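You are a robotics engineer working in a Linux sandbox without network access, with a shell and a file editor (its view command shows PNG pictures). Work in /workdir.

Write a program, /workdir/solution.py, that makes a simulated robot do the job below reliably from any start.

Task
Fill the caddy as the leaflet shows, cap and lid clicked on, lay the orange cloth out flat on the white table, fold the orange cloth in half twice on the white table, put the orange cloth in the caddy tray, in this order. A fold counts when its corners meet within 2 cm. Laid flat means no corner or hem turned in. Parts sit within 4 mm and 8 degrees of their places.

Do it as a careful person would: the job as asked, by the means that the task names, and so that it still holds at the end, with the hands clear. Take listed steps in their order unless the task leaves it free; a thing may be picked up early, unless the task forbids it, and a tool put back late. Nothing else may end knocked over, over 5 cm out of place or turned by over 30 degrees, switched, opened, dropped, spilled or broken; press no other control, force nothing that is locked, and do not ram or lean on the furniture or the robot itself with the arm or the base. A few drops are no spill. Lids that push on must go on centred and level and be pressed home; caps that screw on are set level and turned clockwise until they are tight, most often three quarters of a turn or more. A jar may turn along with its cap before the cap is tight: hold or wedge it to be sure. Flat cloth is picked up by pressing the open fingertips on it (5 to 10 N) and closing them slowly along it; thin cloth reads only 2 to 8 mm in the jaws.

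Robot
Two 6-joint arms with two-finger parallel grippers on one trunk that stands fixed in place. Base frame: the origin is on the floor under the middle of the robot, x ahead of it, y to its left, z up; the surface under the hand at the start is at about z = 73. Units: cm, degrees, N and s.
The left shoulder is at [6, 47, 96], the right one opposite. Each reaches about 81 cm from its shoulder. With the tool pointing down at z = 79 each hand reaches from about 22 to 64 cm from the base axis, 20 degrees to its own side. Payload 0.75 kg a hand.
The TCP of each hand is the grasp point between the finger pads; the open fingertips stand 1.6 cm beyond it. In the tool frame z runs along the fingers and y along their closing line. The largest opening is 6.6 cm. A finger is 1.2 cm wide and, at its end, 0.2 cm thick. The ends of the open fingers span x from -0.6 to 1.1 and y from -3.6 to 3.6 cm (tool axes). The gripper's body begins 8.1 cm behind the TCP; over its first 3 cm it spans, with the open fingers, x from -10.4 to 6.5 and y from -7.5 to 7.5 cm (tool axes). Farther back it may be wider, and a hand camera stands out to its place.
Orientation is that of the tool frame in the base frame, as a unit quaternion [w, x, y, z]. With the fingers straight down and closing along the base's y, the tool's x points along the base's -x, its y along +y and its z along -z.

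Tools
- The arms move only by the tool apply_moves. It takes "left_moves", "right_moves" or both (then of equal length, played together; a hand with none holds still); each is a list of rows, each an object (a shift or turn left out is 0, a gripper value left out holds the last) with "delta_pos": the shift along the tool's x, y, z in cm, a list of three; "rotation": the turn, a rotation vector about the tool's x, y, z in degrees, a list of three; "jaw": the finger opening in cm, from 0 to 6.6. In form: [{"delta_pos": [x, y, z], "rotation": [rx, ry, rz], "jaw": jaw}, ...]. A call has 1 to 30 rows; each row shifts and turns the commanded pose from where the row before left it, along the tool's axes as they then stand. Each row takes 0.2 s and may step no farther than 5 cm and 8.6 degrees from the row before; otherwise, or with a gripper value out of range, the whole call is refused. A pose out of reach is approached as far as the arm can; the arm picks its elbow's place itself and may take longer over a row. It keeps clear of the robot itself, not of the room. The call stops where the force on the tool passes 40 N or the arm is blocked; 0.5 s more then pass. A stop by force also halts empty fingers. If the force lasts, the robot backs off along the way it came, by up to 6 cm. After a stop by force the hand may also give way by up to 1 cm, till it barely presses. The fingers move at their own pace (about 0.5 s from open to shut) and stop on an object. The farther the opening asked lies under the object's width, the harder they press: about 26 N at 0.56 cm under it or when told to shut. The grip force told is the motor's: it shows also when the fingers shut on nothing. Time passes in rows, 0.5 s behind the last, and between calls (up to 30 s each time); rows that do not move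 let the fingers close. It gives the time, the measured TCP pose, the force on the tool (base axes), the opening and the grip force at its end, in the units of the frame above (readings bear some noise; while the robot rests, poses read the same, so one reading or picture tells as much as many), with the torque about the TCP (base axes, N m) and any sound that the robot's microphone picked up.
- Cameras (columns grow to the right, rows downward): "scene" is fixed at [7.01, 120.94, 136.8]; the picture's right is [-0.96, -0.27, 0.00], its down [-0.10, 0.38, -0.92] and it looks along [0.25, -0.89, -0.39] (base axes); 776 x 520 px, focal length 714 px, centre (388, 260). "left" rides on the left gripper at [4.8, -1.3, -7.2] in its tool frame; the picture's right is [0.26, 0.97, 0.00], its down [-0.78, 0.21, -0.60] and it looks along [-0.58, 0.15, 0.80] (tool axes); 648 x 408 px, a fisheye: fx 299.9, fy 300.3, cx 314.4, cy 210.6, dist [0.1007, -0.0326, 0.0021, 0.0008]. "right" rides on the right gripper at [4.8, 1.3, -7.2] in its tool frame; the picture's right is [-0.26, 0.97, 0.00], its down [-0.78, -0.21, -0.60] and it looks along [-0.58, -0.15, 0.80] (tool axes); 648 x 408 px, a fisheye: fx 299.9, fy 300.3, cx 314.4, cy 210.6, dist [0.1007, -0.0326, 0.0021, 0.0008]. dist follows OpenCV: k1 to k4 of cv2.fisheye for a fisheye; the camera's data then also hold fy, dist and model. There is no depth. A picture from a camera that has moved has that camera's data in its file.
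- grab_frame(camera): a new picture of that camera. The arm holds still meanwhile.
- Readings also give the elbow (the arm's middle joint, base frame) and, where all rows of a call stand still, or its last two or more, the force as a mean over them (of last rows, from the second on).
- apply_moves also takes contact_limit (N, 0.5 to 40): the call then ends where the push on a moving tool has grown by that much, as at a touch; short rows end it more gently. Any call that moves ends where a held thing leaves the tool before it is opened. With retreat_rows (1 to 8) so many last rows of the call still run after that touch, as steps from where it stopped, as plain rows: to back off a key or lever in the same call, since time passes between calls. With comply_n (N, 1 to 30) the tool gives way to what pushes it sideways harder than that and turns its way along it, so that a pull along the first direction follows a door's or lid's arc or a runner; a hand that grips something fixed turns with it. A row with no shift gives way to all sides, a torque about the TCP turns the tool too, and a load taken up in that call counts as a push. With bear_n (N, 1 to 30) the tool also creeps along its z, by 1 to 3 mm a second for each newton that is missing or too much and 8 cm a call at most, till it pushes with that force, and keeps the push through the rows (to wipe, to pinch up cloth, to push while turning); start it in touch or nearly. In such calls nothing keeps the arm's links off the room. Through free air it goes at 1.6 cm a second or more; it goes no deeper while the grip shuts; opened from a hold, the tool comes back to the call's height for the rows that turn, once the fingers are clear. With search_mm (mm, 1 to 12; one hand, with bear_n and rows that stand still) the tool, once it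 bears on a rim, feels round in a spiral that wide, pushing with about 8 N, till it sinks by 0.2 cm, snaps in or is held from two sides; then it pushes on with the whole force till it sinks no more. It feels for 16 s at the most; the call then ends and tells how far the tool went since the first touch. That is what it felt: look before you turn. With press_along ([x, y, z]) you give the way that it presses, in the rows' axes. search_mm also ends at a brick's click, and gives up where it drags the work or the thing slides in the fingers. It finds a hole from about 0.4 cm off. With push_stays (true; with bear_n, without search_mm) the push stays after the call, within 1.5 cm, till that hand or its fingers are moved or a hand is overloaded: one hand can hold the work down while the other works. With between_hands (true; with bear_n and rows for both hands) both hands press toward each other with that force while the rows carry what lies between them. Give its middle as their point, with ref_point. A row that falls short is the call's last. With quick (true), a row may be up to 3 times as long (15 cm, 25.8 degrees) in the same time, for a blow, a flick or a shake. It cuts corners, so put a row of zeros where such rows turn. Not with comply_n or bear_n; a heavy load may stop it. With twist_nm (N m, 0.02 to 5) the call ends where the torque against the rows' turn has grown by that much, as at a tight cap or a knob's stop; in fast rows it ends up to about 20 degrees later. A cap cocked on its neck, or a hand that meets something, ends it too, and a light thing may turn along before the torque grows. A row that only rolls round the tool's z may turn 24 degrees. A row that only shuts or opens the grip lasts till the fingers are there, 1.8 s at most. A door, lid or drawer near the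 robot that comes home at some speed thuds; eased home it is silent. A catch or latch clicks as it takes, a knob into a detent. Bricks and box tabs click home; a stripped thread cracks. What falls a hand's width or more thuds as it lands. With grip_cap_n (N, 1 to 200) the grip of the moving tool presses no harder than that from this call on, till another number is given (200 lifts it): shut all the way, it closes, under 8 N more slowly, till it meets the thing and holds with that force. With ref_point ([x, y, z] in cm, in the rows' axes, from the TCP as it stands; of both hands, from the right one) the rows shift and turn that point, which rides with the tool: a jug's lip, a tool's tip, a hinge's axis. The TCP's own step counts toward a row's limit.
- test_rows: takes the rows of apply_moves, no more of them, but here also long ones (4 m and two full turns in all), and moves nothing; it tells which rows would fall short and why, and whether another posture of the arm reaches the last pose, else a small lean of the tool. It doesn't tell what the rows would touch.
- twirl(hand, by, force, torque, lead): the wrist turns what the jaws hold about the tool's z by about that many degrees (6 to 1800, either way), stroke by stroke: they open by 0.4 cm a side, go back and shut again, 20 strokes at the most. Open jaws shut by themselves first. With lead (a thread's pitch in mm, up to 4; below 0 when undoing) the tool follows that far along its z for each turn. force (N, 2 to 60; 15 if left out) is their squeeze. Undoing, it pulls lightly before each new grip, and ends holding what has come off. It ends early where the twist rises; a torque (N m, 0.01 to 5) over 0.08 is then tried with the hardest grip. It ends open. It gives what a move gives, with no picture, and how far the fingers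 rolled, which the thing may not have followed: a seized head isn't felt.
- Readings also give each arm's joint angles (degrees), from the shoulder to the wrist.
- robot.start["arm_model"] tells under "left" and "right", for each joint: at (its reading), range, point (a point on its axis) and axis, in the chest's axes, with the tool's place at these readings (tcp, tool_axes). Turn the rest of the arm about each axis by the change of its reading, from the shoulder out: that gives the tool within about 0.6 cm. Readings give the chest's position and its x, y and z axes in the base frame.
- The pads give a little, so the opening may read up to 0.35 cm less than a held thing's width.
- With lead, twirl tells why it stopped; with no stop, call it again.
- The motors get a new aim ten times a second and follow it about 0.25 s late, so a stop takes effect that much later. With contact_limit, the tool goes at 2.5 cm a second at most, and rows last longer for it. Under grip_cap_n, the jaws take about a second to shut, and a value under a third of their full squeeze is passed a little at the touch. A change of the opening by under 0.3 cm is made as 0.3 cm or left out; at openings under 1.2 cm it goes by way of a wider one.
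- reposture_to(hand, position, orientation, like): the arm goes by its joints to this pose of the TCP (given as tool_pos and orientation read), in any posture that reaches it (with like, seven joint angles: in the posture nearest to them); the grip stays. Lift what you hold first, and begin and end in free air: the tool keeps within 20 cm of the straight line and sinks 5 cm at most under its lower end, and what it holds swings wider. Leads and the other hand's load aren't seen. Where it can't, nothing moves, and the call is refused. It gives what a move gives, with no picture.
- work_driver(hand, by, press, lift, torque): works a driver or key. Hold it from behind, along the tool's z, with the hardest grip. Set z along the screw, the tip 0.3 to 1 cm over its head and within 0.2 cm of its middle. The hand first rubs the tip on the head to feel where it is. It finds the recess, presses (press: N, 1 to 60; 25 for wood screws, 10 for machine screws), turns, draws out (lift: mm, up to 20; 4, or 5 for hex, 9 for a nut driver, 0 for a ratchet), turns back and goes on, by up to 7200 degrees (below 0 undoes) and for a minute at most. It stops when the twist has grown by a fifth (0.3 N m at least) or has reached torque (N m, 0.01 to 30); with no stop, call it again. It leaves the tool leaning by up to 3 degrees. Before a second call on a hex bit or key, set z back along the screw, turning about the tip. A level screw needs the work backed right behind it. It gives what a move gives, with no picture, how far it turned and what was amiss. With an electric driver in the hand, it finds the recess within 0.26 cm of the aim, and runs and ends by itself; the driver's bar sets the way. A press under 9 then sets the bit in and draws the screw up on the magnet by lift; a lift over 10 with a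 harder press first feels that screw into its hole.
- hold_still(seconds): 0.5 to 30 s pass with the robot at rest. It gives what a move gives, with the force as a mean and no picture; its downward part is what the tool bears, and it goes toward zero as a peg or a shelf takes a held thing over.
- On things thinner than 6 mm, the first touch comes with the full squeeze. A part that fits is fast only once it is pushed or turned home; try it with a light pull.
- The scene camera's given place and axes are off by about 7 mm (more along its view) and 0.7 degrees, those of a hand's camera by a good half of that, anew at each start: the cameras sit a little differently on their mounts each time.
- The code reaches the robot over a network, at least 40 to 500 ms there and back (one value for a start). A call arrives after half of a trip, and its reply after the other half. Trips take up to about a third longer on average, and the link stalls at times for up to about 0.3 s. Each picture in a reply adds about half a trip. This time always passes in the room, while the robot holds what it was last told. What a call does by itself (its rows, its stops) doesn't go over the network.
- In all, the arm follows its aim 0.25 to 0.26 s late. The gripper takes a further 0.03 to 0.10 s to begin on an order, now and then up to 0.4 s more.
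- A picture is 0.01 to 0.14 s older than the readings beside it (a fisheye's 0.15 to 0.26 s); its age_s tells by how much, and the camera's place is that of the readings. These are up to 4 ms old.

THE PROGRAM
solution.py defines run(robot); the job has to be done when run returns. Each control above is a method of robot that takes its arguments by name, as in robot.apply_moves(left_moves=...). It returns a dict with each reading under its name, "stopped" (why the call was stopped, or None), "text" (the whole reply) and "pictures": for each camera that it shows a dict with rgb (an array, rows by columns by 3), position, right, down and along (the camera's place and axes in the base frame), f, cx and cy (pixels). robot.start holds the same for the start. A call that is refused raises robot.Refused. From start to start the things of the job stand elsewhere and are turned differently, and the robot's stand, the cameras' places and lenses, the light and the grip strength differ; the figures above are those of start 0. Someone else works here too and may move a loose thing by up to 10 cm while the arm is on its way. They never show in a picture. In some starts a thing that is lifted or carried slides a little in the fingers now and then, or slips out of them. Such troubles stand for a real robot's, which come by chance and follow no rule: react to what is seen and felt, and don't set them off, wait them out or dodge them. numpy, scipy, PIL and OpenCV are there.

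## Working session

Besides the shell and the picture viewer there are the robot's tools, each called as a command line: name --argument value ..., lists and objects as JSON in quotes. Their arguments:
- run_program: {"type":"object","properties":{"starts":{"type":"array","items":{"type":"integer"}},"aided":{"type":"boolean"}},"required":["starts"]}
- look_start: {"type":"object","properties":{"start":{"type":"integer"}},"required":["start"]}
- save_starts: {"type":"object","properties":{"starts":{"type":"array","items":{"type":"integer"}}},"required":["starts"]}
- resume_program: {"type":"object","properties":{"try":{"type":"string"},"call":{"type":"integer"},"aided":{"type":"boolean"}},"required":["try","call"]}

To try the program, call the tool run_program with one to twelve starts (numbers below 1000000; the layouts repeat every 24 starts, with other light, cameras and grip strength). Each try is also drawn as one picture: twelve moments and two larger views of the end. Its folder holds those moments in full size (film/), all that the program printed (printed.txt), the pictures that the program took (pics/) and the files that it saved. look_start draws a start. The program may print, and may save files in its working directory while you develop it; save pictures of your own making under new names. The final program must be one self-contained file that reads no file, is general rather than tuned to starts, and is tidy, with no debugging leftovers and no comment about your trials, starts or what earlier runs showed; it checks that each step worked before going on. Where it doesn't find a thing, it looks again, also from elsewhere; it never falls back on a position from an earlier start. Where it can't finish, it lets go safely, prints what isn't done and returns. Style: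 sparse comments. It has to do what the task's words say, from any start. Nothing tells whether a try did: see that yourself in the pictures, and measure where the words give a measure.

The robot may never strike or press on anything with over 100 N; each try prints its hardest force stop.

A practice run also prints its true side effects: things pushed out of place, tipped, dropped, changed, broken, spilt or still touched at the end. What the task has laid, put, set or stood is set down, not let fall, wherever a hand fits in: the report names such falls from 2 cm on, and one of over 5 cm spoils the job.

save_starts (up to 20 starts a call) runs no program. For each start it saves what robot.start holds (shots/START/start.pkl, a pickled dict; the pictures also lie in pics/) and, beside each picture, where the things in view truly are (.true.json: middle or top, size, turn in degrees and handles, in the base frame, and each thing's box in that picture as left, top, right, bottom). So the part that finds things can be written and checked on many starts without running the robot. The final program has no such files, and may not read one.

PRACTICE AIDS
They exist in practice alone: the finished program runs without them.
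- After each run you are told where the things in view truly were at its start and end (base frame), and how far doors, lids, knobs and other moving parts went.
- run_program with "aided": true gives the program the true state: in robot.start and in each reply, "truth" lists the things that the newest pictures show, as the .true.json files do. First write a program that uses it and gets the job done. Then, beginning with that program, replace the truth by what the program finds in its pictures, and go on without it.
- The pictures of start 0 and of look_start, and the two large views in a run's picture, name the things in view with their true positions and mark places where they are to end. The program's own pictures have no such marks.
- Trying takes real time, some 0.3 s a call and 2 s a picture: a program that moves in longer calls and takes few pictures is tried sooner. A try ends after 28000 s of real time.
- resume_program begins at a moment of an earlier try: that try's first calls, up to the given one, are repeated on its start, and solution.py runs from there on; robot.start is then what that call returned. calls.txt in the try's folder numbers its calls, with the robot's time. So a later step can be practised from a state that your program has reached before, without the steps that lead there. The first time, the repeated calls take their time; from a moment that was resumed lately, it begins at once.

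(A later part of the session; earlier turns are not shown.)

```bash
cd /workdir && for s in 7 8 17; do echo "=== $s"; sed -n '/^ROOM/,/^Traceback/p' runs/033_start$s/notes.txt | cut -c1-190; done
```

```text
=== 7
ROOM 25.7 -30.58 -28.58
126 SURVEY 1 area 0.31 open 0.31 [ 41.6 -10.9  73.6  46.9 -16.3  73.1  56.1 -26.4  73.1  56.2 -12.1  75.6] [ 7.6 10.5 13.7 14.5 14.8 21.2] 
  SHAKE
133   Pinch r 0 corner [ 43.  -11.4] off [1.1 0.2 0.2] yaw 49 skew 0 pitch 0 op 4.0 GAP 0.24
142 SURVEY 2 area 0.32 open 0.28 [ 43.2 -40.8  76.5  38.4 -30.8  75.5  45.4 -22.7  73.1  45.3 -26.6  76.2] [ 5.   8.1 11.  11.1 14.4 18.5] 
  SHAKE
149   Pinch r 0 corner [ 38.1 -36.9] off [ 0.7 -0.1  0.9] yaw 17 skew -30 pitch 0 op 4.0 GAP 0.36
158 SURVEY 3 area 0.38 open 0.32 [ 42.1 -49.2  76.1  38.9 -32.4  76.   42.2 -24.7  73.1  49.5 -33.9  74.8] [ 8.9 10.8 11.9 17.  17.1 24.7] 
  SHAKE
165   Pinch r 0 corner [ 51.2 -33.5] off [0.4 0.3 0.8] yaw 78 skew 0 pitch 0 op 4.0 GAP 0.22
174 SURVEY 4 area 0.34 open 0.31 [ 28.5 -27.7  73.5  41.1 -23.4  73.2  42.1 -24.5  75.1  40.5 -46.4  73.9] [ 2.4 13.3 14.1 22.  22.2 23. ] 
  SHAKE
181   Pinch r 0 corner [ 29.5 -27.8] off [0.6 0.1 0.2] yaw 44 skew 0 pitch 0 op 4.0 GAP 0.2
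190 SURVEY 5 area 0.36 open 0.32 [ 38.  -39.4  74.   42.8 -25.4  73.2  42.7 -19.3  73.1  51.6 -28.9  74.1] [ 6.1  9.5 13.1 14.8 17.2 20.7] 
  SHAKE
197   Pinch r 0 corner [ 39.1 -44.4] off [0.2 0.6 0.9] yaw 59 skew 30 pitch 0 op 4.0 GAP 0.82
206 SURVEY 6 area 0.31 open 0.28 [ 38.3 -38.4  76.7  45.8 -26.3  76.6  43.3 -21.6  73.1  46.  -36.8  73.8] [ 6.4  8.4 10.9 14.2 15.5 17.9] 
  SHAKE
213   Pinch r 0 corner [ 37.5 -39. ] off [0.7 0.3 1. ] yaw 39 skew 0 pitch -12 op 4.0 GAP 0.32
222 SURVEY 7 area 0.39 open 0.32 [ 40.4 -41.4  73.7  54.3 -34.   73.7  36.9 -29.9  73.1  43.4 -38.4  73.7] [ 4.2 10.7 11.8 12.  15.7 17.9] 
  SHAKE
229   Pinch r 0 corner [ 39.7 -45.7] off [0.6 0.6 1.2] yaw 38 skew 0 pitch -26 op 4.0 GAP 0.41
238 SURVEY 8 area 0.35 open 0.28 [ 41.5 -38.9  74.3  53.2 -35.1  75.7  43.  -29.2  73.1  44.5 -39.   73.6] [ 3.1  9.8  9.9  9.9 12.1 12.4] 
  SHAKE
245   Pinch r 0 corner [ 49.4 -46.1] off [0.5 1.1 1. ] yaw -2 skew 0 pitch 8 op 4.0 GAP 0.0
252   Pinch r 1 corner [ 49.4 -46.1] off [1.2 0.9 0.9] yaw -32 skew -30 pitch 0 op 4.5 GAP 0.14
253 STOP stopped in row 3 (right hand): the held thing left the tool; the commanded pose is now the
261 SURVEY 9 area 0.34 open 0.28 [ 41.7 -39.1  74.3  51.9 -34.9  75.7  43.1 -29.   73.1  44.8 -39.3  73.6] [ 3.2  8.6 10.3 10.5 10.9 11.1] 
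  SHAKE
268   Pinch r 0 corner [ 38.9 -43.1] off [0.5 0.1 0.9] yaw 17 skew 0 pitch 0 op 4.0 GAP 0.41
277 SURVEY 10 area 0.36 open 0.25 [ 40.2 -40.7  75.   49.8 -36.8  77.8  44.2 -29.3  73.1  43.  -36.6  73.6] [ 5.2  7.4  8.  10.5 10.7 12.2] 
Traceback (most recent call last):
=== 8
ROOM 24.7 -20.43 39.07
126 SURVEY 1 area 0.23 open 0.21 [ 50.1  -0.4  74.7  52.1  -8.1  73.1  61.4 -16.4  73.1  57.6  -4.   73. ] [ 6.9  8.1  8.5 12.5 13.  19.7] 
128    no plan left inf | 
134 SURVEY 2 area 0.24 open 0.21 [ 50.1  -0.4  74.7  52.1  -8.1  73.1  61.4 -16.4  73.1  57.6  -4.   73. ] [ 6.9  8.1  8.5 12.5 13.  19.7] 
136    no plan left inf | 
142 SURVEY 3 area 0.23 open 0.21 [ 50.1  -0.4  74.7  52.1  -8.1  73.1  61.4 -16.4  73.1  57.6  -4.   73. ] [ 6.9  8.1  8.5 12.5 13.  19.7] 
  SHAKE
149   Pinch r 0 corner [47.8 -9.1] off [0.4 0.2 0.8] yaw 56 skew 0 pitch 2 op 4.0 GAP 0.35
155 SURVEY 4 area 0.24 open 0.23 [42.1 -6.3 77.1 36.8 -7.4 73.1 41.3 -3.6 73.1 50.4  3.5 73.4] [ 4.9  5.9  6.7 11.5 13.4 17.4] 
161   Pinch l 0 corner [42.   5.1] off [ 0.3 -0.5  0.5] yaw -93 skew 30 pitch 0 op 4.0 GAP 0.91
164 STOP stopped in row 12 (right hand): the force on the tool passed its limit at 40 N (the readin
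166   Pinch r 0 corner [ 35.3 -11.3] off [3.8 0.7 5.2] yaw -85 skew 15 pitch 0 op 4.0 GAP 0.0
171 STOP right hand out of reach, approached as far as the arm can: row 6 (row 6: the arm would meet the other arm; short by 0.6 
172 STOP right hand out of reach, approached as far as the arm can: row 1 (row 1: the arm would meet the robot's body; short by 0
173 STOP right hand out of reach, approached as far as the arm can: row 1 (row 1: the arm would meet the robot's body; short by 0
174 STOP right hand out of reach, approached as far as the arm can: row 1 (row 1: the arm would meet the robot's body; short by 0
175 STOP right hand out of reach, approached as far as the arm can: row 1 (row 1: the arm would meet the robot's body; short by 0
175   Pinch r 1 corner [35.8 -9.6] off [ 0.8 -1.4  1.6] yaw -70 skew 30 pitch 0 op 4.5 GAP 3.29
180 STOP right hand out of reach, approached as far as the arm can: row 7 (row 7: the arm would meet the other arm; short by 0.7 
181 STOP right hand out of reach, approached as far as the arm can: row 1 (row 1: the arm would meet the robot's body; short by 0
182 STOP right hand out of reach, approached as far as the arm can: row 1 (row 1: the arm would meet the robot's body; short by 0
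183 STOP right hand out of reach, approached as far as the arm can: row 1 (row 1: the arm would meet the robot's body; short by 0
184 STOP right hand out of reach, approached as far as the arm can: row 1 (row 1: the arm would meet the robot's body; short by 0
184   Pinch r 2 corner [36.4 -8.4] off [ 1.9 -3.4  1.8] yaw -55 skew 45 pitch 0 op 5.0 GAP 3.81
186 STOP right hand out of reach, approached as far as the arm can: row 2 (row 2: the arm would meet the other arm; short by 0.5 
188 STOP left hand out of reach, approached as far as the arm can: row 5 (row 5: the arm would meet the other arm; short by 1.3 c
189 STOP left hand out of reach, approached as far as the arm can: row 1 (row 1: the arm would meet the other arm; short by 1.2 c
192 STOP left hand out of reach, approached as far as the arm can: row 1 (row 1: the arm would meet the other arm; short by 2.1 c
194 SURVEY 5 area 0.2 open 0.22 [43.4 -3.2 77.3 39.5 -4.  73.1 45.6 -1.3 73.1 53.4  7.3 73.4] [ 5.1  5.8  6.7 11.6 15.  17.9] 
197 STOP left hand out of reach, approached as far as the arm can: row 1 (row 1: the arm would meet the other arm; short by 0.5 c
198 STOP left hand out of reach, approached as far as the arm can: row 1 (row 1: the arm would meet the other arm; short by 0.5 c
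199 STOP left hand out of reach, approached as far as the arm can: row 1 (row 1: the arm would meet the robot's body; short by 0.
201 STOP left hand out of reach, approached as far as the arm can: row 1 (row 1: the arm would meet the robot's body; short by 0.
202 STOP left hand out of reach, approached as far as the arm can: row 1 (row 1: the arm would meet the robot's body; short by 0.
203 STOP left hand out of reach, approached as far as the arm can: row 1 (row 1: the arm would meet the robot's body; short by 0.
203   Hem l 0 corner [45.4  9. ] off [ 0.3 -0.5  6.4] yaw -126 skew 0 pitch 0 op 3.35 depth 3.44 inset 2.55 level 6.44 GAP 2.2
207 STOP left hand out of reach, approached as far as the arm can: row 1 (row 1: the arm would meet the other arm; short by 1.5 c
208 STOP left hand out of reach, approached as far as the arm can: row 1 (row 1: the arm would meet the other arm; short by 0.5 c
209 STOP left hand out of reach, approached as far as the arm can: row 1 (row 1: the arm would meet the robot's body; short by 0.
211 STOP left hand out of reach, approached as far as the arm can: row 1 (row 1: the arm would meet the robot's body; short by 0.
212 STOP left hand out of reach, approached as far as the arm can: row 1 (row 1: the arm would meet the robot's body; short by 0.
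213 STOP left hand out of reach, approached as far as the arm can: row 1 (row 1: the arm would meet the robot's body; short by 0.
213   Hem l 1 corner [45.6  9. ] off [0.1 0.4 7.1] yaw -126 skew 0 pitch 0 op 4.35 depth 3.34 inset 2.77 level 7.1 GAP 3.29
215 STOP left hand out of reach, approached as far as the arm can: row 2 (row 2: the arm would meet the other arm; short by 0.8 c
217 STOP left hand out of reach, approached as far as the arm can: row 1 (row 1: the arm would meet the other arm; short by 2.4 c
218 STOP left hand out of reach, approached as far as the arm can: row 1 (row 1: the arm would meet the other arm; short by 0.4 c
219 STOP left hand out of reach, approached as far as the arm can: row 1 (row 1: the arm would meet the robot's body; short by 0.
221 STOP left hand out of reach, approached as far as the arm can: row 1 (row 1: the arm would meet the robot's body; short by 0.
222 STOP left hand out of reach, approached as far as the arm can: row 1 (row 1: the arm would meet the robot's body; short by 0.
223 STOP left hand out of reach, approached as far as the arm can: row 1 (row 1: the arm would meet the robot's body; short by 0.
223   Hem l 2 corner [45.6  9. ] off [0.3 0.4 7.6] yaw -126 skew 0 pitch 0 op 4.25 depth 3.49 inset 3.09 level 7.6 GAP 3.01
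225 STOP left hand out of reach, approached as far as the arm can: row 2 (row 2: the arm would meet the other arm; short by 0.8 c
226 STOP right hand out of reach, approached as far as the arm can: row 1 (row 1: the arm would meet the other arm; short by 0.6 
231 SURVEY 6 area 0.22 open 0.22 [43.4 -3.2 77.3 39.5 -4.  73.1 45.6 -1.3 73.1 53.4  7.3 73.4] [ 5.1  5.8  6.7 11.6 15.  17.9] 
237   Pinch l 0 corner [45.9  8.8] off [-2.3 -1.9  0.1] yaw -30 skew 0 pitch 0 op 4.0 GAP 0.28
242   Pinch r 0 corner [37. -7.] off [0.3 1.4 3.2] yaw -84 skew 15 pitch 0 op 4.0 GAP 0.0
246 STOP right hand out of reach, approached as far as the arm can: row 1 (row 1: the arm would meet the other arm; short by 2.6 
247 STOP right hand out of reach, approached as far as the arm can: row 2 (row 2: the arm would meet the other arm; short by 0.7 
249   Pinch r 1 corner [38.1 -7. ] off [-3.3  0.4  3.3] yaw -84 skew 15 pitch 0 op 4.5 GAP 0.0
251 STOP right hand out of reach, approached as far as the arm can: row 1 (row 1: the arm would meet the other arm; short by 1.7 
256   Pinch r 2 corner [38.  -7.2] off [0.3 1.1 3.4] yaw -84 skew 15 pitch 0 op 5.0 GAP 0.0
258 STOP right hand out of reach, approached as far as the arm can: row 1 (row 1: the arm would meet the other arm; short by 2.5 
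263 SURVEY 7 area 0.25 open 0.25 [45.4 -1.2 75.4 40.4 -3.2 73.1 47.3 -0.9 73.1 56.2  6.3 73.4] [ 3.   5.9  7.3 11.5 13.3 18.4] 
  SHAKE
271   Hem l 0 corner [55.6  5.4] off [-1.3 -2.4  0.4] yaw -9 skew 0 pitch 16 op 3.5 depth 4.14 inset 3.28 level 0.3 GAP 0.63
280 SURVEY 8 area 0.18 open 0.21 [29.4 18.1 73.1 34.8 10.4 73.1 34.6 19.2 73.1 42.9 21.6 73.3] [ 5.3  8.6  8.8  9.4 13.8 13.9] 
286   Pinch l 0 corner [35.8 25.5] off [-0.4 -1.3  0.2] yaw 40 skew 0 pitch 0 op 4.0 GAP 0.38
291   Pinch r 0 corner [34.7  8.9] off [1.  0.3 1.3] yaw 102 skew -15 pitch 22 op 4.0 GAP 0.42
297    taut 18.61 L [ 29.8  14.3 102.6] 0.38 R [ 31.5  -4.8 101.4] 0.32 | 
299    hang L [19.  14.1 86.7] 0.38 R [21.2 -3.8 85.7] 0.28 | [14.7 12.3 83.4] [21.7 -3.7 82.4] [17.9 13.9 84. ] [24.4 19.  79.5]
300    laid L [49.8 13.2 73.7] 0.35 R [53.  -3.7 74.2] 0.28 | 
304 SURVEY 9 area 0.32 open 0.30 [37.9  9.9 73.1 50.1 -4.5 73.1 46.8 12.1 74.  55.1 11.1 73.1] [ 8.4  9.2 16.4 16.9 17.2 18.9] 
310   Pinch l 0 corner [52.2 17.4] off [-0.5 -1.7  0.3] yaw -38 skew 0 pitch 0 op 4.0 GAP 0.73
315   Pinch r 0 corner [52.3 -7. ] off [ 0.6 -0.   1. ] yaw 55 skew 0 pitch 12 op 4.0 GAP 0.28
320    taut 20.22 L [ 29.8  15.1 102.7] 0.53 R [ 31.3  -5.6 101.5] 0.24 | 
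322    hang L [18.9 14.7 86.7] 0.53 R [21.2 -4.6 85.7] 0.21 | [15.4 11.2 83.4] [21.  -5.3 83.5] [18.4 15.8 86.2] [24.3 14.8 78.8]
323    laid L [50.1 13.8 73.6] 0.49 R [53.1 -4.4 74. ] 0.24 | 
327 SURVEY 10 area 0.37 open 0.34 [39.3 10.3 73.1 50.8 -4.4 73.2 49.7 14.9 73.8 53.5 14.2 73. ] [ 3.9 11.4 14.7 18.7 18.8 19.3] 
Traceback (most recent call last):
=== 17
ROOM 24.95 -10.73 45.0
125 SURVEY 1 area 0.36 open 0.33 [43.4 16.3 73.6 45.6 10.  73.  54.4 -1.9 73.1 63.  13.5 75.6] [ 6.7 14.8 17.8 17.9 19.9 21.3] 
131   Pinch l 0 corner [62.9 15.3] off [ 0.9 -1.  -0. ] yaw -82 skew 0 pitch 12 op 4.0 GAP 0.19
136   Pinch r 0 corner [51.4 -1.6] off [1.1 0.9 1.3] yaw 29 skew -90 pitch 30 op 4.0 GAP 0.26
142    taut 18.98 L [ 31.3  17.6 102. ] 0.19 R [ 30.9  -1.9 101.6] 0.19 | 
144    hang L [21.1 16.1 85.8] 0.19 R [21.1 -2.3 85. ] 0.19 | [16.9 20.7 67.3] [19.8 -0.3 61.2] [21.8 -7.9 81.6] [21.7 16.7 80.4]
145    laid L [52.5 16.1 73.4] 0.19 R [53.  -1.4 74.1] 0.19 | 
153 SURVEY 2 area 0.86 open 0.82 [36.7 24.3 73.1 28.7 -1.  74.2 52.9 -9.7 73.1 47.8 15.2 73.2] [14.4 25.1 25.4 25.7 26.6 37.7] sides [26.9 26.3 27.  19. ] diag [32.6 37.3] stray 1.0
160 STOP stopped in row 2 (left hand): the held thing left the tool; the commanded pose is now the 
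161   Hem l 0 corner [36.6 23.8] off [ 1.1 -1.2 -0.1] yaw -109 skew 0 pitch 0 op 3.5 depth 3.06 inset 2.04 level -0.28 GAP 0.22
167   Hem r 0 corner [28.1 -1.1] off [1.1 1.1 1. ] yaw 71 skew 0 pitch 0 op 3.8 depth 3.88 inset 2.7 level 1.03 GAP 0.0
175   Hem r 1 corner [26.6  0.1] off [0.9 0.6 1.9] yaw 71 skew 0 pitch 0 op 4.9 depth 4.96 inset 2.95 level 1.86 GAP 0.0
183   Hem r 2 corner [26.6  0.7] off [1.  0.8 2.9] yaw 71 skew 0 pitch 0 op 5.7 depth 5.83 inset 3.9 level 2.69 GAP 0.0
189 SURVEY 3 area 0.88 open 0.85 [38.  25.2 73.9 26.7  1.2 74.  51.  -9.6 73.1 48.2 15.4 73.1] [14.2 25.2 25.8 26.5 26.6 37.2] sides [26.9 27.5 27.8 17.8] diag [33.4 36.8] stray 1.1
195   Pinch l 0 corner [26.   0.5] off [ 0.2  0.1 -0.1] yaw 68 skew 0 pitch 0 op 4.0 GAP 0.16
200   Pinch r 0 corner [50.7 -9.8] off [-1.2  0.6  0.9] yaw 83 skew 15 pitch 2 op 4.0 GAP 0.16
203    taut 19.56 L [ 31.1  18.6 102.6] 0.16 R [ 31.   -1.6 101.1] 0.16 | 
205    hang L [21.2 16.9 86. ] 0.16 R [20.9 -2.2 85.5] 0.16 | [22.6 22.5 64. ] [19.5 18.5 87. ] [17.7 -1.5 84.9] [22.1 -4.1 63.6]
206    laid L [52.4 17.1 73.4] 0.16 R [53.3 -1.2 74.3] 0.16 | 
210 SURVEY 4 area 0.85 open 0.80 [33.7 20.7 73.7 51.2 18.5 74.4 50.7 -5.  73.2 34.1 -6.4 73.3] [16.7 17.7 23.5 27.1 30.2 30.8] sides [27.8 21.9 26.8 21.9] diag [34.7 35.2] stray 0.7
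217   Hem l 0 corner [34.  19.7] off [ 0.5 -0.2 -0.1] yaw -89 skew 0 pitch 0 op 3.35 depth 2.17 inset 1.43 level -0.29 GAP 0.16
223   Hem r 0 corner [33.5 -5.7] off [0.1 0.7 2.5] yaw 91 skew 0 pitch 0 op 3.35 depth 3.22 inset 2.52 level 2.32 GAP 0.0
228 STOP stopped in row 8 (right hand): the force on the tool passed its limit at 40 N (the reading
231   Hem r 1 corner [33.2 -4.2] off [2.3 2.  2. ] yaw 91 skew 0 pitch 0 op 4.0 depth 5.47 inset 3.27 level 2.03 GAP 0.0
234    no plan right inf L [35.8 19.9 72.9] 0.16 | 
238 SURVEY 5 area 0.81 open 0.76 [34.  21.8 73.6 50.9 18.8 74.4 49.6 -4.1 73.2 32.9 -3.7 73.3] [16.7 17.2 23.  25.5 28.8 30.2] sides [26.5 22.  26.6 21.1] diag [33.4 34.8] stray 1.0
245   Hem l 0 corner [35.1 21.8] off [ 1.9  0.4 -0.1] yaw -93 skew 0 pitch 0 op 3.6 depth 3.26 inset 1.06 level -0.11 GAP 0.0
253   Hem l 1 corner [34.9 21.4] off [ 1.2 -0.1 -0.1] yaw -93 skew 0 pitch 0 op 4.4 depth 4.0 inset 0.53 level -0.24 GAP 0.29
259   Hem r 0 corner [32.9 -4.2] off [-0.9 -0.1  0.8] yaw 87 skew 0 pitch 0 op 3.4 depth 2.02 inset 1.41 level 0.65 GAP 0.83
263 STOP stopped in row 1 (left hand): the held thing left the tool; the commanded pose is now the 
267    taut 37.99 L [ 31.9  35.1 102.9] 0.10 R [ 31.6  -2.5 103.3] 0.19 | 
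269    hang L [21.2 35.2 86.5] 0.10 R [21.1 -2.4 87. ] 0.19 | [15.8  1.4 61.5] [25.6 -4.7 66.1] [24.5 -3.3 61.6] [20.9 -2.5 86.1]
270    laid L [47.6 35.1 74.1] 0.10 R [47.7 -2.2 74.5] 0.19 | 
278 SURVEY 6 area 0.56 open 0.55 [26.8 13.3 74.4 22.5 -6.7 60.9 23.1 -2.9 72.7 46.8 -2.4 73.8] [12.4 16.7 23.7 24.5 25.4 27.8] 
284   Pinch l 0 corner [26.6 13.1] off [-0.8 -0.4 -0.1] yaw 53 skew 0 pitch 0 op 4.0 GAP 0.22
289   Pinch r 0 corner [47.7 -2.6] off [-1.5  0.6  0.9] yaw 53 skew 0 pitch 6 op 4.0 GAP 0.19
292    taut 18.73 L [ 31.3  17.4 102.7] 0.26 R [ 30.9  -1.9 102.4] 0.22 | 
294    hang L [21.3 15.7 86.6] 0.19 R [21.1 -2.4 86. ] 0.19 | [22.7 17.6 86.1] [23.1 20.6 65.8] [19.4 -4.2 63.8] [22.4 -3.1 84. ]
295    laid L [52.6 16.1 73.8] 0.19 R [52.7 -1.9 74.1] 0.19 | 
299 SURVEY 7 area 1.01 open 0.95 [55.6 18.4 73.3 30.6 22.1 73.7 28.1 -5.  73.1 54.  -6.1 73.9] [24.6 25.3 25.9 27.2 36.1 36.6] sides [27.3 26.5 24.9 26. ] diag [35.8 38.2] stray 1.7
306   Hem l 0 corner [30.8 21. ] off [-0.6 -0.7 -0.1] yaw -94 skew 0 pitch 0 op 3.45 depth 1.69 inset 1.69 level -0.29 GAP 0.61
312   Hem r 0 corner [28.6 -5.4] off [-0.3 -0.3  0.8] yaw 86 skew 0 pitch 0 op 3.45 depth 2.22 inset 1.95 level 0.62 GAP 0.16
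313 STOP stopped in row 3 (left hand): the held thing left the tool; the commanded pose is now the 
313    taut 22.35 L [29.7 20.2 82.2] 0.00 R [27.5 -4.6 81.9] 0.13 | 
319 SURVEY 8 area 0.37 open 0.36 [40.9 10.8 73.6 24.9 -2.5 73.5 49.4 -4.  73.7 26.2 -5.1 74.2] [ 3.  17.1 20.8 21.7 23.2 24.5] 
325   Pinch l 0 corner [41.4 10.5] off [-0.3 -0.4 -0.1] yaw -86 skew 0 pitch 0 op 4.0 GAP 0.22
330   Pinch r 0 corner [24.6 -6. ] off [-0.7  0.2  0.8] yaw -76 skew 15 pitch 0 op 4.0 GAP 0.29
335    taut 22.09 L [ 31.6  20.5 102.5] 0.26 R [ 31.5  -2.2 102.8] 0.26 | 
337    hang L [21.2 19.1 86. ] 0.22 R [21.1 -2.3 86.4] 0.26 | [21.3 20.6 83.3] [16.1  1.4 83.4] [25.5  6.5 73.5] [20.1 -1.5 86.1]
338    laid L [52.3 19.3 73.5] 0.26 R [52.5 -1.4 74.4] 0.26 | 
343 SURVEY 9 area 0.31 open 0.29 [49.5 18.5 73.1 47.3 -2.  74.1 37.8  4.4 73.1 49.8 -5.3 74.1] [ 4.1 11.5 15.5 18.3 20.6 23.8] 
349   Pinch l 0 corner [52.7 18.5] off [ 0.1 -0.9 -0.1] yaw 6 skew 0 pitch 0 op 4.0 GAP 0.29
354   Pinch r 0 corner [54.4 -4.9] off [-1.   0.9  1.2] yaw 6 skew 15 pitch 28 op 4.0 GAP 0.26
357    taut 16.82 L [ 31.4  15.6 102.2] 0.19 R [ 31.1  -1.8 102.1] 0.29 | 
359    hang L [21.2 14.  86. ] 0.19 R [21.2 -2.3 85.6] 0.26 | [21.6 17.8 81.6] [17.  -0.5 87.1] [19.6 -3.8 72.1] [18.8 -3.9 86.8]
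360    laid L [52.3 14.4 73.4] 0.19 R [52.5 -1.3 74.3] 0.26 | 
365 SURVEY 10 area 0.31 open 0.30 [52.6 19.1 73.1 48.8 -0.9 74.5 36.5  0.6 73.1 48.6 -4.1 74.3] [ 3.2 12.5 13.  20.4 23.6 24.5] 
Traceback (most recent call last):
```

```bash
cd /workdir && cat tmp/sv.py; which gcc cc g++ clang tcc; python3 -c "import mujoco" ; python3 -c "import numba"; pip list 2>/dev/null | head -40
```

```text
import sys,glob,cv2,numpy as np
# usage: sv.py scale maxcols run...   one row of surveys per run
sc=float(sys.argv[1]); mc=int(sys.argv[2]); rows=[]
for r in sys.argv[3:]:
    lo,hi=0,99
    if ':' in r: r,x=r.split(':'); lo,hi=map(int,x.split('-'))
    fs=sorted(glob.glob('runs/'+r+'/s[0-9][0-9].png'))[lo:hi]
    ims=[cv2.resize(cv2.imread(f),None,fx=sc,fy=sc,interpolation=cv2.INTER_AREA) for f in fs]
    for k in range(0,len(ims),mc):
        part=ims[k:k+mc]; rows.append(np.hstack(part+[np.zeros_like(ims[0])]*(mc-len(part))))
w=max(r.shape[1] for r in rows)
cv2.imwrite('tmp/m.png',np.vstack([np.pad(r,((0,2),(0,w-r.shape[1]),(0,0))) for r in rows]))which: no gcc in (/usr/local/sbin:/usr/local/bin:/usr/sbin:/usr/bin:/sbin:/bin)
which: no cc in (/usr/local/sbin:/usr/local/bin:/usr/sbin:/usr/bin:/sbin:/bin)
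which: no g++ in (/usr/local/sbin:/usr/local/bin:/usr/sbin:/usr/bin:/sbin:/bin)
which: no clang in (/usr/local/sbin:/usr/local/bin:/usr/sbin:/usr/bin:/sbin:/bin)
which: no tcc in (/usr/local/sbin:/usr/local/bin:/usr/sbin:/usr/bin:/sbin:/bin)
Traceback (most recent call last):
  File "<string>", line 1, in <module>
    import numba
ModuleNotFoundError: No module named 'numba'
```

```bash
cd /workdir && python3 tmp/sv.py 0.62 10 033_start0 033_start2 033_start16 033_start3 033_start5 033_start17 033_start9 033_start36
```

```text
(no output)
```

View /workdir/tmp/m.png

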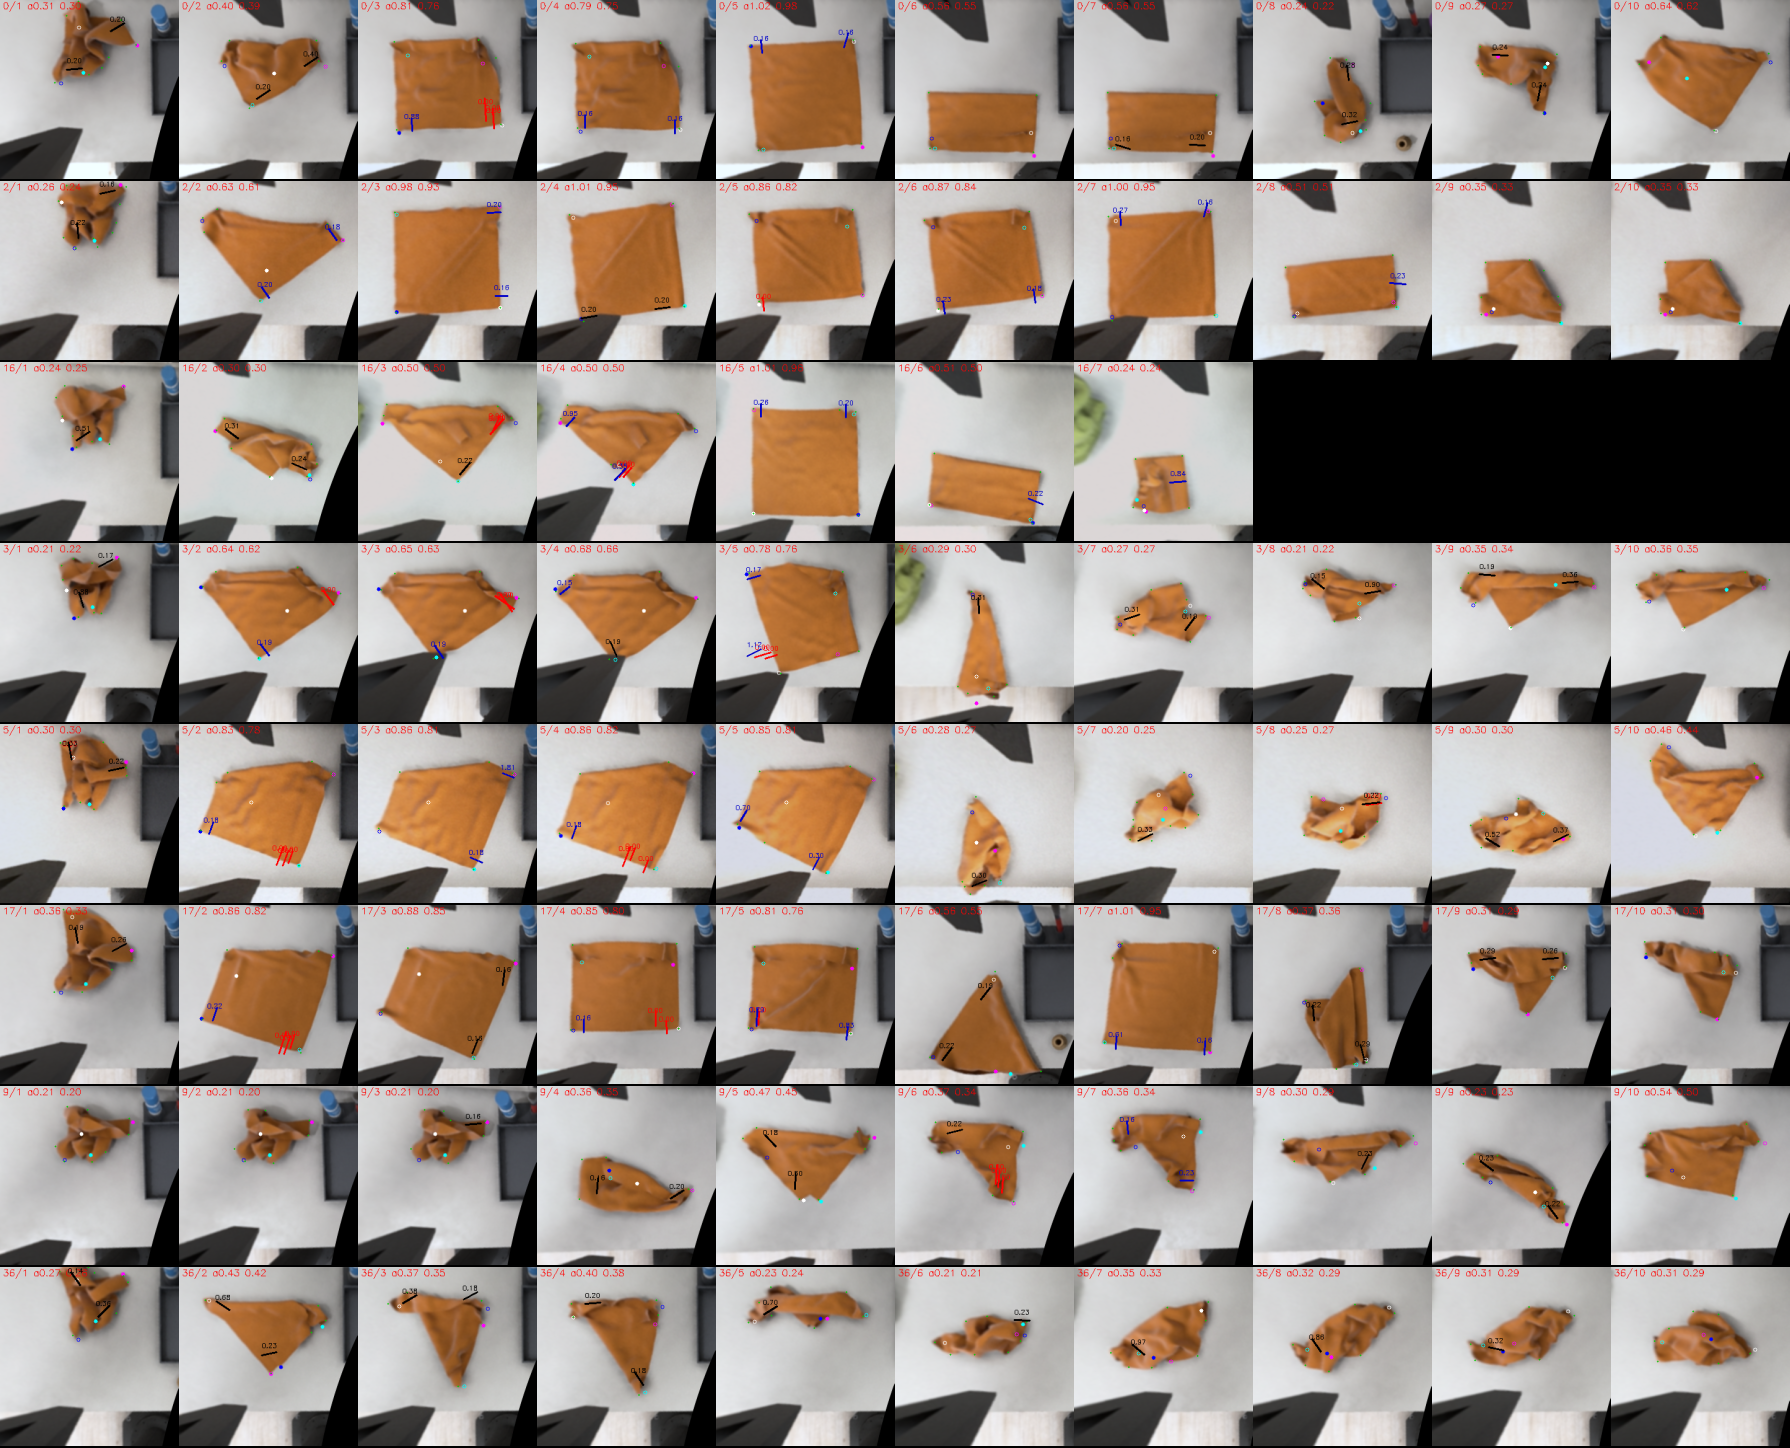

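```bash
cd /workdir && for s in 0 2 16; do echo "=== $s"; sed -n '/^ROOM/,/^Traceback/p' runs/033_start$s/notes.txt | grep -E "SURVEY|laid|hang|taut|FLAT|Hem" | cut -c1-230 | head -32; done; cat tmp/mr.py
```

```text
=== 0
128 SURVEY 1 area 0.31 open 0.30 [ 44.5   8.4  74.   47.2   2.6  73.1  54.4 -11.3  73.1  58.9   3.6  75. ] [ 6.5 11.9 15.2 15.7 15.7 22.1] 
143    taut 19.04 L [ 31.9  15.  101.9] 0.20 R [ 32.1  -4.7 101.2] 0.20 | 
145    hang L [21.4 14.4 85.7] 0.20 R [21.5 -3.9 85.1] 0.20 | [18.4 17.1 86.6] [17.5 10.4 78.1] [16.4 -6.7 85.4] [26.9  4.9 73.2]
146    laid L [52.8 14.1 73.4] 0.20 R [53.3 -3.5 74. ] 0.20 | 
150 SURVEY 2 area 0.4 open 0.39 [49.  16.3 74.3 38.9  9.2 74.2 48.9 -9.8 74.5 47.1  3.5 73.2] [10.  12.3 13.  13.5 21.5 26.1] 
163    taut 14.05 L [ 31.9  12.4 102.8] 0.16 R [ 31.8  -2.2 102.5] 0.24 | 
165    hang L [21.4 11.6 86. ] 0.16 R [21.6 -1.5 85.4] 0.24 | [20.9 14.3 69.6] [20.4 13.9 85.7] [18.3 -1.9 85.7] [22.4 -1.8 66. ]
166    laid L [52.7 11.7 73.9] 0.16 R [53.4 -1.1 74. ] 0.24 | 
171 SURVEY 3 area 0.81 open 0.76 [ 31.8  16.5  73.1  51.8  14.2  74.7  49.7  -5.1  74.   33.6 -10.2  73.4] [16.9 19.4 20.2 26.8 28.1 30.5] sides [26.8 22.6 21.8 22.8] diag [34.8 31.4] stray 2.6
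179   Hem l 0 corner [32.3 16.6] off [ 0.8 -1.7  0.1] yaw -87 skew 0 pitch 0 op 3.45 depth 2.86 inset 2.63 level -0.01 GAP 0.88
185   Hem r 0 corner [34.1 -9.6] off [1.6 0.6 2.8] yaw 93 skew 0 pitch 0 op 3.55 depth 4.32 inset 1.83 level 2.54 GAP 0.0
193   Hem r 1 corner [ 33.7 -10.2] off [0.1 0.1 2.9] yaw 93 skew 0 pitch 0 op 5.25 depth 5.06 inset 2.33 level 2.73 GAP 0.0
201   Hem r 2 corner [33.7 -8.2] off [2.3 1.1 2.3] yaw 93 skew 0 pitch 0 op 5.95 depth 6.79 inset 1.93 level 2.34 GAP 0.0
208 SURVEY 4 area 0.79 open 0.75 [32.  16.8 73.4 51.4 14.5 74.7 49.1 -4.6 73.8 32.6 -8.9 73.3] [17.1 19.3 19.6 25.7 27.4 30. ] 
215   Hem l 0 corner [33.  17.5] off [1.  0.2 0.1] yaw -90 skew 0 pitch 0 op 3.45 depth 3.3 inset 1.37 level 0.07 GAP 0.16
221   Hem r 0 corner [33.1 -8.8] off [-0.5 -0.4  0.5] yaw 90 skew 0 pitch 0 op 3.5 depth 2.16 inset 1.25 level 0.42 GAP 0.16
225    taut 25.94 L [ 31.8  20.3 102.7] 0.16 R [ 31.3  -6.3 101.9] 0.16 | 
227    hang L [22.  18.6 86.2] 0.16 R [21.5 -7.  86.1] 0.16 | [21.5 19.4 85.7] [22.3 15.  59.6] [22.8 -9.3 61.4] [20.8 -6.8 87. ]
228    laid L [53.4 18.7 74.2] 0.16 R [52.6 -6.5 73.8] 0.16 | 
232 SURVEY 5 area 1.02 open 0.98 [54.1 19.  73.1 27.5 15.8 74.3 28.1 -9.7 73.1 55.3 -7.6 73.5] [25.5 26.6 26.8 27.3 36.3 38.7] sides [26.7 26.7 26.6 27.1] diag [38.2 37.6] stray 0.6
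232    FLAT | 
239   Hem l 0 corner [54.5 18.9] off [ 0.6 -0.9  0.1] yaw -86 skew 0 pitch 0 op 3.35 depth 2.55 inset 1.76 level -0.05 GAP 0.16
245   Hem r 0 corner [57.3 -7.3] off [-0.4  0.5  1. ] yaw 74 skew -20 pitch 24 op 3.8 depth 3.85 inset 2.19 level 0.86 GAP 0.16
260 SURVEY 6 area 0.56 open 0.55 [30.3 17.5 73.3 27.8 16.7 74.3 25.8 -8.8 73.1 31.7 -8.  74.5] [ 2.8  6.1 25.  25.6 25.6 26.7] 
262 SURVEY 7 area 0.56 open 0.55 [30.3 17.5 73.3 27.8 16.7 74.3 25.8 -8.8 73.1 31.7 -8.  74.5] [ 2.8  6.1 25.  25.6 25.6 26.7] 
277    taut 23.91 L [ 32.4  17.3 102.5] 0.00 R [ 32.4  -6.1 101.9] 0.20 | 
286 SURVEY 8 area 0.24 open 0.22 [39.5  0.1 73.1 32.2 -9.7 73.1 49.4 -7.8 75.6 31.8 -7.6 73.3] [ 2.1 10.9 12.2 12.9 17.5 17.8] 
302    taut 17.22 L [ 31.2  14.2 102.2] 0.36 R [ 30.8  -3.6 102.7] 0.32 | 
304    hang L [21.2 13.6 85.5] 0.24 R [21.2 -3.  86.3] 0.32 | [20.1 -3.1 70.4] [21.4 -3.2 82.6] [23.1 11.8 80.3] [21.  -4.1 84.7]
305    laid L [52.4 13.1 73.3] 0.24 R [52.6 -2.2 74.2] 0.32 | 
310 SURVEY 9 area 0.27 open 0.27 [36.8 -2.  73.1 48.7 -2.1 73.1 51.5 10.1 73.2 49.6 -2.7 73.1] [ 1.1 11.9 12.5 12.8 12.9 19. ] 
329    taut 25.06 L [ 31.4  18.8 102.2] 0.28 R [ 31.7  -6.9 101.8] 0.20 | 
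=== 2
131 SURVEY 1 area 0.26 open 0.24 [ 48.7   0.8  73.7  50.6  -4.4  73.1  65.1 -11.   73.1  60.6   4.2  73.1] [ 5.6 12.4 13.2 15.9 15.9 20.2] 
153    taut 29.26 L [ 36.6  20.4 101.3] 0.20 R [ 36.5  -9.4 100.8] 0.18 | 
155    hang L [26.2 19.9 85.4] 0.20 R [26.1 -8.8 85. ] 0.16 | [25.  20.4 84.3] [24.5  7.2 67. ] [ 25.8 -10.6  80.7] [26.9  5.2 71.6]
156    laid L [54.9 18.9 73.5] 0.20 R [55.1 -8.4 73.6] 0.18 | 
160 SURVEY 2 area 0.63 open 0.61 [ 55.7  23.1  73.4  35.1   7.9  73.3  50.8 -13.3  73.1  43.    6.4  73.1] [ 8.  21.  21.2 25.6 26.4 36.7] 
167   Hem l 0 corner [35.1  8.2] off [ 0.6 -0.5  0.3] yaw -54 skew 0 pitch 0 op 3.4 depth 2.55 inset 1.91 level 0.2 GAP 0.2
174   Hem r 0 corner [ 50.8 -13.8] off [2.  1.1 0.2] yaw 126 skew 0 pitch 0 op 3.45 depth 2.91 inset 1.56 level 0.07 GAP 0.18
177    taut 24.31 L [ 36.6  17.9 103.4] 0.20 R [ 36.4  -6.9 101.3] 0.16 | 
179    hang L [26.6 17.2 87.3] 0.20 R [26.2 -6.6 85.5] 0.16 | [25.5 20.9 63.4] [26.5 18.5 87.3] [26.7 -7.3 87.6] [27.  -4.3 61. ]
180    laid L [56.4 16.8 75.2] 0.20 R [55.9 -6.3 73.5] 0.16 | 
185 SURVEY 3 area 0.98 open 0.93 [32.2 19.  73.1 57.3 19.1 74.3 59.4 -7.4 73.7 33.4 -7.7 73.1] [25.1 26.  26.6 26.7 35.9 37.9] sides [26.8 26.2 26.9 25.9] diag [36.7 38.1] stray 1.1
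194   Hem l 0 corner [33.5 -7.7] off [ 1.2 -1.2  0.6] yaw 1 skew 0 pitch 22 op 3.3 depth 1.87 inset 2.47 level 0.47 GAP 0.16
200   Hem r 0 corner [59.9 -7.5] off [0.1 1.2 0.5] yaw 181 skew 0 pitch -24 op 3.5 depth 2.31 inset 2.38 level 0.35 GAP 0.2
203    taut 22.5 L [ 36.3  17.1 102.1] 0.14 R [ 35.8  -6.  101.4] 0.18 | 
205    hang L [25.8 17.  86.1] 0.14 R [25.9 -5.5 84.8] 0.18 | [25.8 20.  61.1] [26.9 -4.4 60.3] [25.6 -7.  83.6] [25.7 18.  87.3]
206    laid L [55.  16.6 73.4] 0.14 R [56.1 -4.6 73.9] 0.18 | 
211 SURVEY 4 area 1.01 open 0.95 [30.4 17.6 73.5 33.9 -9.  73.1 59.9 -5.8 74.4 56.6 19.7 74.3] [25.7 26.2 26.3 26.8 36.6 37.7] sides [26.2 26.7 26.9 27.8] diag [37.9 38.2] stray 1.1
225    taut 19.71 L [ 36.4  15.5 102.3] 0.20 R [ 36.2  -4.8 101.7] 0.20 | 
227    hang L [25.8 15.6 86.8] 0.18 R [26.1 -4.3 86.1] 0.20 | [27.5 15.6 88.1] [24.9 -4.7 84.7] [27.4 -8.7 63.7] [28.4 17.2 63.4]
228    laid L [54.7 15.4 73.4] 0.18 R [55.9 -4.  74. ] 0.20 | 
232 SURVEY 5 area 0.86 open 0.82 [ 55.8  15.6  75.5  54.4  -7.7  73.4  36.6 -11.7  73.4  34.2  14.9  73.1] [18.2 21.7 23.4 26.7 30.3 33.4] sides [26.8 22.1 26.7 22.7] diag [35.9 33.8] stray 1.0
239   Hem l 0 corner [35.4 14.8] off [-1.1  0.4  0.3] yaw -86 skew 0 pitch 0 op 3.55 depth 0.36 inset 0.74 level 0.2 GAP 0.0
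245 SURVEY 6 area 0.87 open 0.84 [ 54.2  16.3  75.4  54.   -7.3  73.3  36.4 -11.9  73.5  32.5  14.9  73.1] [18.2 21.9 23.7 27.1 30.9 33.4] sides [27.  21.9 27.1 23.2] diag [36.  34.4] stray 1.1
252   Hem l 0 corner [32.8 15. ] off [-0.2  0.   0.3] yaw -82 skew 0 pitch 0 op 3.5 depth 1.91 inset 1.24 level 0.17 GAP 0.23
258   Hem r 0 corner [ 35.9 -11.8] off [0.  0.5 0.2] yaw 98 skew 0 pitch 0 op 3.45 depth 2.29 inset 1.53 level 0.03 GAP 0.18
261    taut 23.89 L [ 36.4  17.7 102.4] 0.20 R [ 36.1  -6.8 101.7] 0.18 | 
263    hang L [25.7 17.6 86.7] 0.20 R [26.  -6.3 86. ] 0.18 | [26.3 19.4 62.4] [27.8 -5.6 61.1] [26.5 -7.3 86.2] [25.7 17.9 86.6]
264    laid L [54.8 17.4 73.4] 0.20 R [55.6 -5.9 73.9] 0.18 | 
269 SURVEY 7 area 1.0 open 0.95 [30.9 18.3 73.9 31.3 -8.6 73.3 58.3 -6.6 73.8 55.8 17.3 74. ] [24.  24.9 26.9 27.1 35.7 37. ] sides [26.5 26.7 26.3 26.9] diag [37.3 37.9] stray 0.7
269    FLAT | 
276   Hem l 0 corner [58.  17.5] off [ 0.4 -0.3  0.4] yaw -87 skew 0 pitch 2 op 3.5 depth 3.52 inset 0.84 level 0.28 GAP 0.27
282   Hem r 0 corner [58.5 -8.4] off [1.2 1.  0.6] yaw 73 skew -20 pitch 26 op 3.6 depth 2.22 inset 2.41 level 0.42 GAP 0.16
=== 16
120 SURVEY 1 area 0.24 open 0.25 [ 43.6  -7.6  73.1  46.2 -14.8  73.1  59.7 -20.9  73.1  50.9  -5.   73.1] [ 7.7  7.7 10.9 14.8 18.2 20.9] 
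132 SURVEY 2 area 0.3 open 0.30 [ 35.8 -11.7  74.   36.8 -11.6  73.1  48.2  12.7  73.1  36.1  -1.8  73.2] [ 1.3  9.8  9.9 18.9 26.8 27.4] 
150    taut 28.59 L [ 31.3  20.2 102.3] 0.29 R [ 31.  -9. 102.] 0.29 | 
152    hang L [20.9 19.5 86.1] 0.26 R [20.7 -8.5 86.1] 0.24 | [ 18.2 -10.3  86.2] [19.8  3.8 68.9] [19.  21.  86.1] [20.5  8.5 74.4]
153    laid L [51.1 18.9 73.3] 0.26 R [51.6 -8.5 73.8] 0.22 | 
157 SURVEY 3 area 0.5 open 0.50 [ 50.4 -11.7  74.2  35.2   3.2  73.3  50.1  22.7  73.1  40.4   7.9  73.3] [ 7.  17.7 21.3 22.  24.5 34.4] 
188 SURVEY 4 area 0.5 open 0.50 [ 48.3 -11.9  74.3  34.5   4.2  73.1  50.3  23.1  73.1  39.4   7.8  73.6] [ 6.1 18.8 21.2 21.6 24.6 35.1] 
195   Hem l 0 corner [50.5 23.3] off [ 0.8 -0.9  0.1] yaw -132 skew 0 pitch 0 op 3.1 depth 2.82 inset 2.11 level 0.01 GAP 0.95
201   Hem r 0 corner [34.5  3.9] off [1.1 0.8 1.3] yaw 48 skew 0 pitch 6 op 3.1 depth 2.86 inset 3.16 level 1.29 GAP 0.0
209   Hem r 1 corner [34.5  4.6] off [0.3 0.6 0.9] yaw 48 skew 0 pitch 10 op 3.8 depth 3.14 inset 3.7 level 0.82 GAP 0.0
217   Hem r 2 corner [33.8  4.8] off [-0.2  0.8  0.7] yaw 48 skew 0 pitch 12 op 4.0 depth 3.8 inset 3.61 level 0.63 GAP 0.35
222    taut 23.3 L [ 31.   17.4 102.3] 0.18 R [ 30.9  -6.5 101.1] 0.15 | 
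224    hang L [20.9 17.  86. ] 0.18 R [20.9 -6.  85.1] 0.15 | [22.1 -9.1 58.8] [18.3 -7.7 84.1] [21.1 16.5 87.4] [21.3 16.7 60. ]
225    laid L [52.1 16.5 73.5] 0.33 R [52.6 -6.  73.6] 0.15 | 
230 SURVEY 5 area 1.01 open 0.96 [ 26.6 -10.7  73.1  52.6  -9.5  75.   53.7  16.2  73.6  26.9  16.4  73.1] [25.8 26.1 26.8 27.1 36.5 38.2] sides [27.  26.7 26.4 27.1] diag [38.6 37.1] stray 0.7
230    FLAT | 
237   Hem l 0 corner [53.8 16.6] off [ 0.9 -0.3  0.1] yaw -91 skew 0 pitch 0 op 3.35 depth 2.67 inset 1.72 level -0.02 GAP 0.26
243   Hem r 0 corner [52.3 -9.8] off [0.8 0.8 0.6] yaw 89 skew 0 pitch 10 op 3.35 depth 1.46 inset 1.77 level 0.38 GAP 0.2
258 SURVEY 6 area 0.51 open 0.50 [ 24.5 -10.5  73.1  25.3  -9.9  73.8  29.1  15.7  73.4  29.2  16.2  73.2] [ 0.5  1.2 25.9 26.4 26.6 27.1] 
266   Hem l 0 corner [ 24.4 -10.6] off [ 0.4 -0.9  0.1] yaw -20 skew -10 pitch 16 op 3.9 depth 3.3 inset 5.21 level -0.17 GAP 0.22
279 SURVEY 7 area 0.24 open 0.24 [28.8 18.1 76.1 30.5 19.9 73.1 27.5 17.5 73.1 27.7 17.9 73.1] [0.4 3.2 3.3 3.4 3.8 3.9] 
289   Hem r 0 corner [29.5  6.1] off [0.3 1.4 0.9] yaw 4 skew 0 pitch 22 op 4.05 depth 3.73 inset 5.8 level 0.44 GAP 0.84
import sys; sys.path.insert(0,'/workdir/tmp')
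from dev import *
# usage: mr.py cols scale crop|- run:n,lo-hi  (pictures by logged call number)
cols,sc,crop=int(sys.argv[1]),float(sys.argv[2]),sys.argv[3]; ims=[]
for a in sys.argv[4:]:
    run,ns=a.split(':'); d='runs/'+run
    G=[e for e in log(d) if e[1]=='grab_frame']
    files=sorted([f for f in glob.glob(d+'/pics/*.png') if not os.path.basename(f).startswith('000')],key=lambda f:int(os.path.basename(f).split('_')[0]))
    files=files[len(files)-len(G):]; calls=[e[0] for e in G]
    for n in ns.split(','):
        if '-' in n: lo,hi=map(int,n.split('-')); ks=[k for k,c in enumerate(calls) if lo<=c<=hi]
        else: ks=[int(np.argmin([abs(c-int(n)) for c in calls]))]
        for k in ks:
            im=cv2.imread(files[k])
            if 'scene' in files[k]: im=cv2.resize(im[100:406,150:636],(648,408))
            if crop!='-':
                x0,y0,x1,y1=map(int,crop.split(',')); im=im[y0:y1,x0:x1]
            im=np.ascontiguousarray(np.clip((im/255.)**0.85*262,0,255).astype(np.uint8)); cv2.putText(im,run.split('start')[-1]+':'+str(calls[k])+files[k].split('_')[-1][0],(5,20),0,.7,(0,160,0),2); ims.append(im)
mont(ims,'tmp/m.png',cols,sc)
```

```bash
cd /workdir && python3 tmp/mr.py 3 1.0 - 033_start0:232,234,240 033_start2:185,211,269,271,277 033_start16:230,232,238 033_start17:299
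```

```text
(no output)
```

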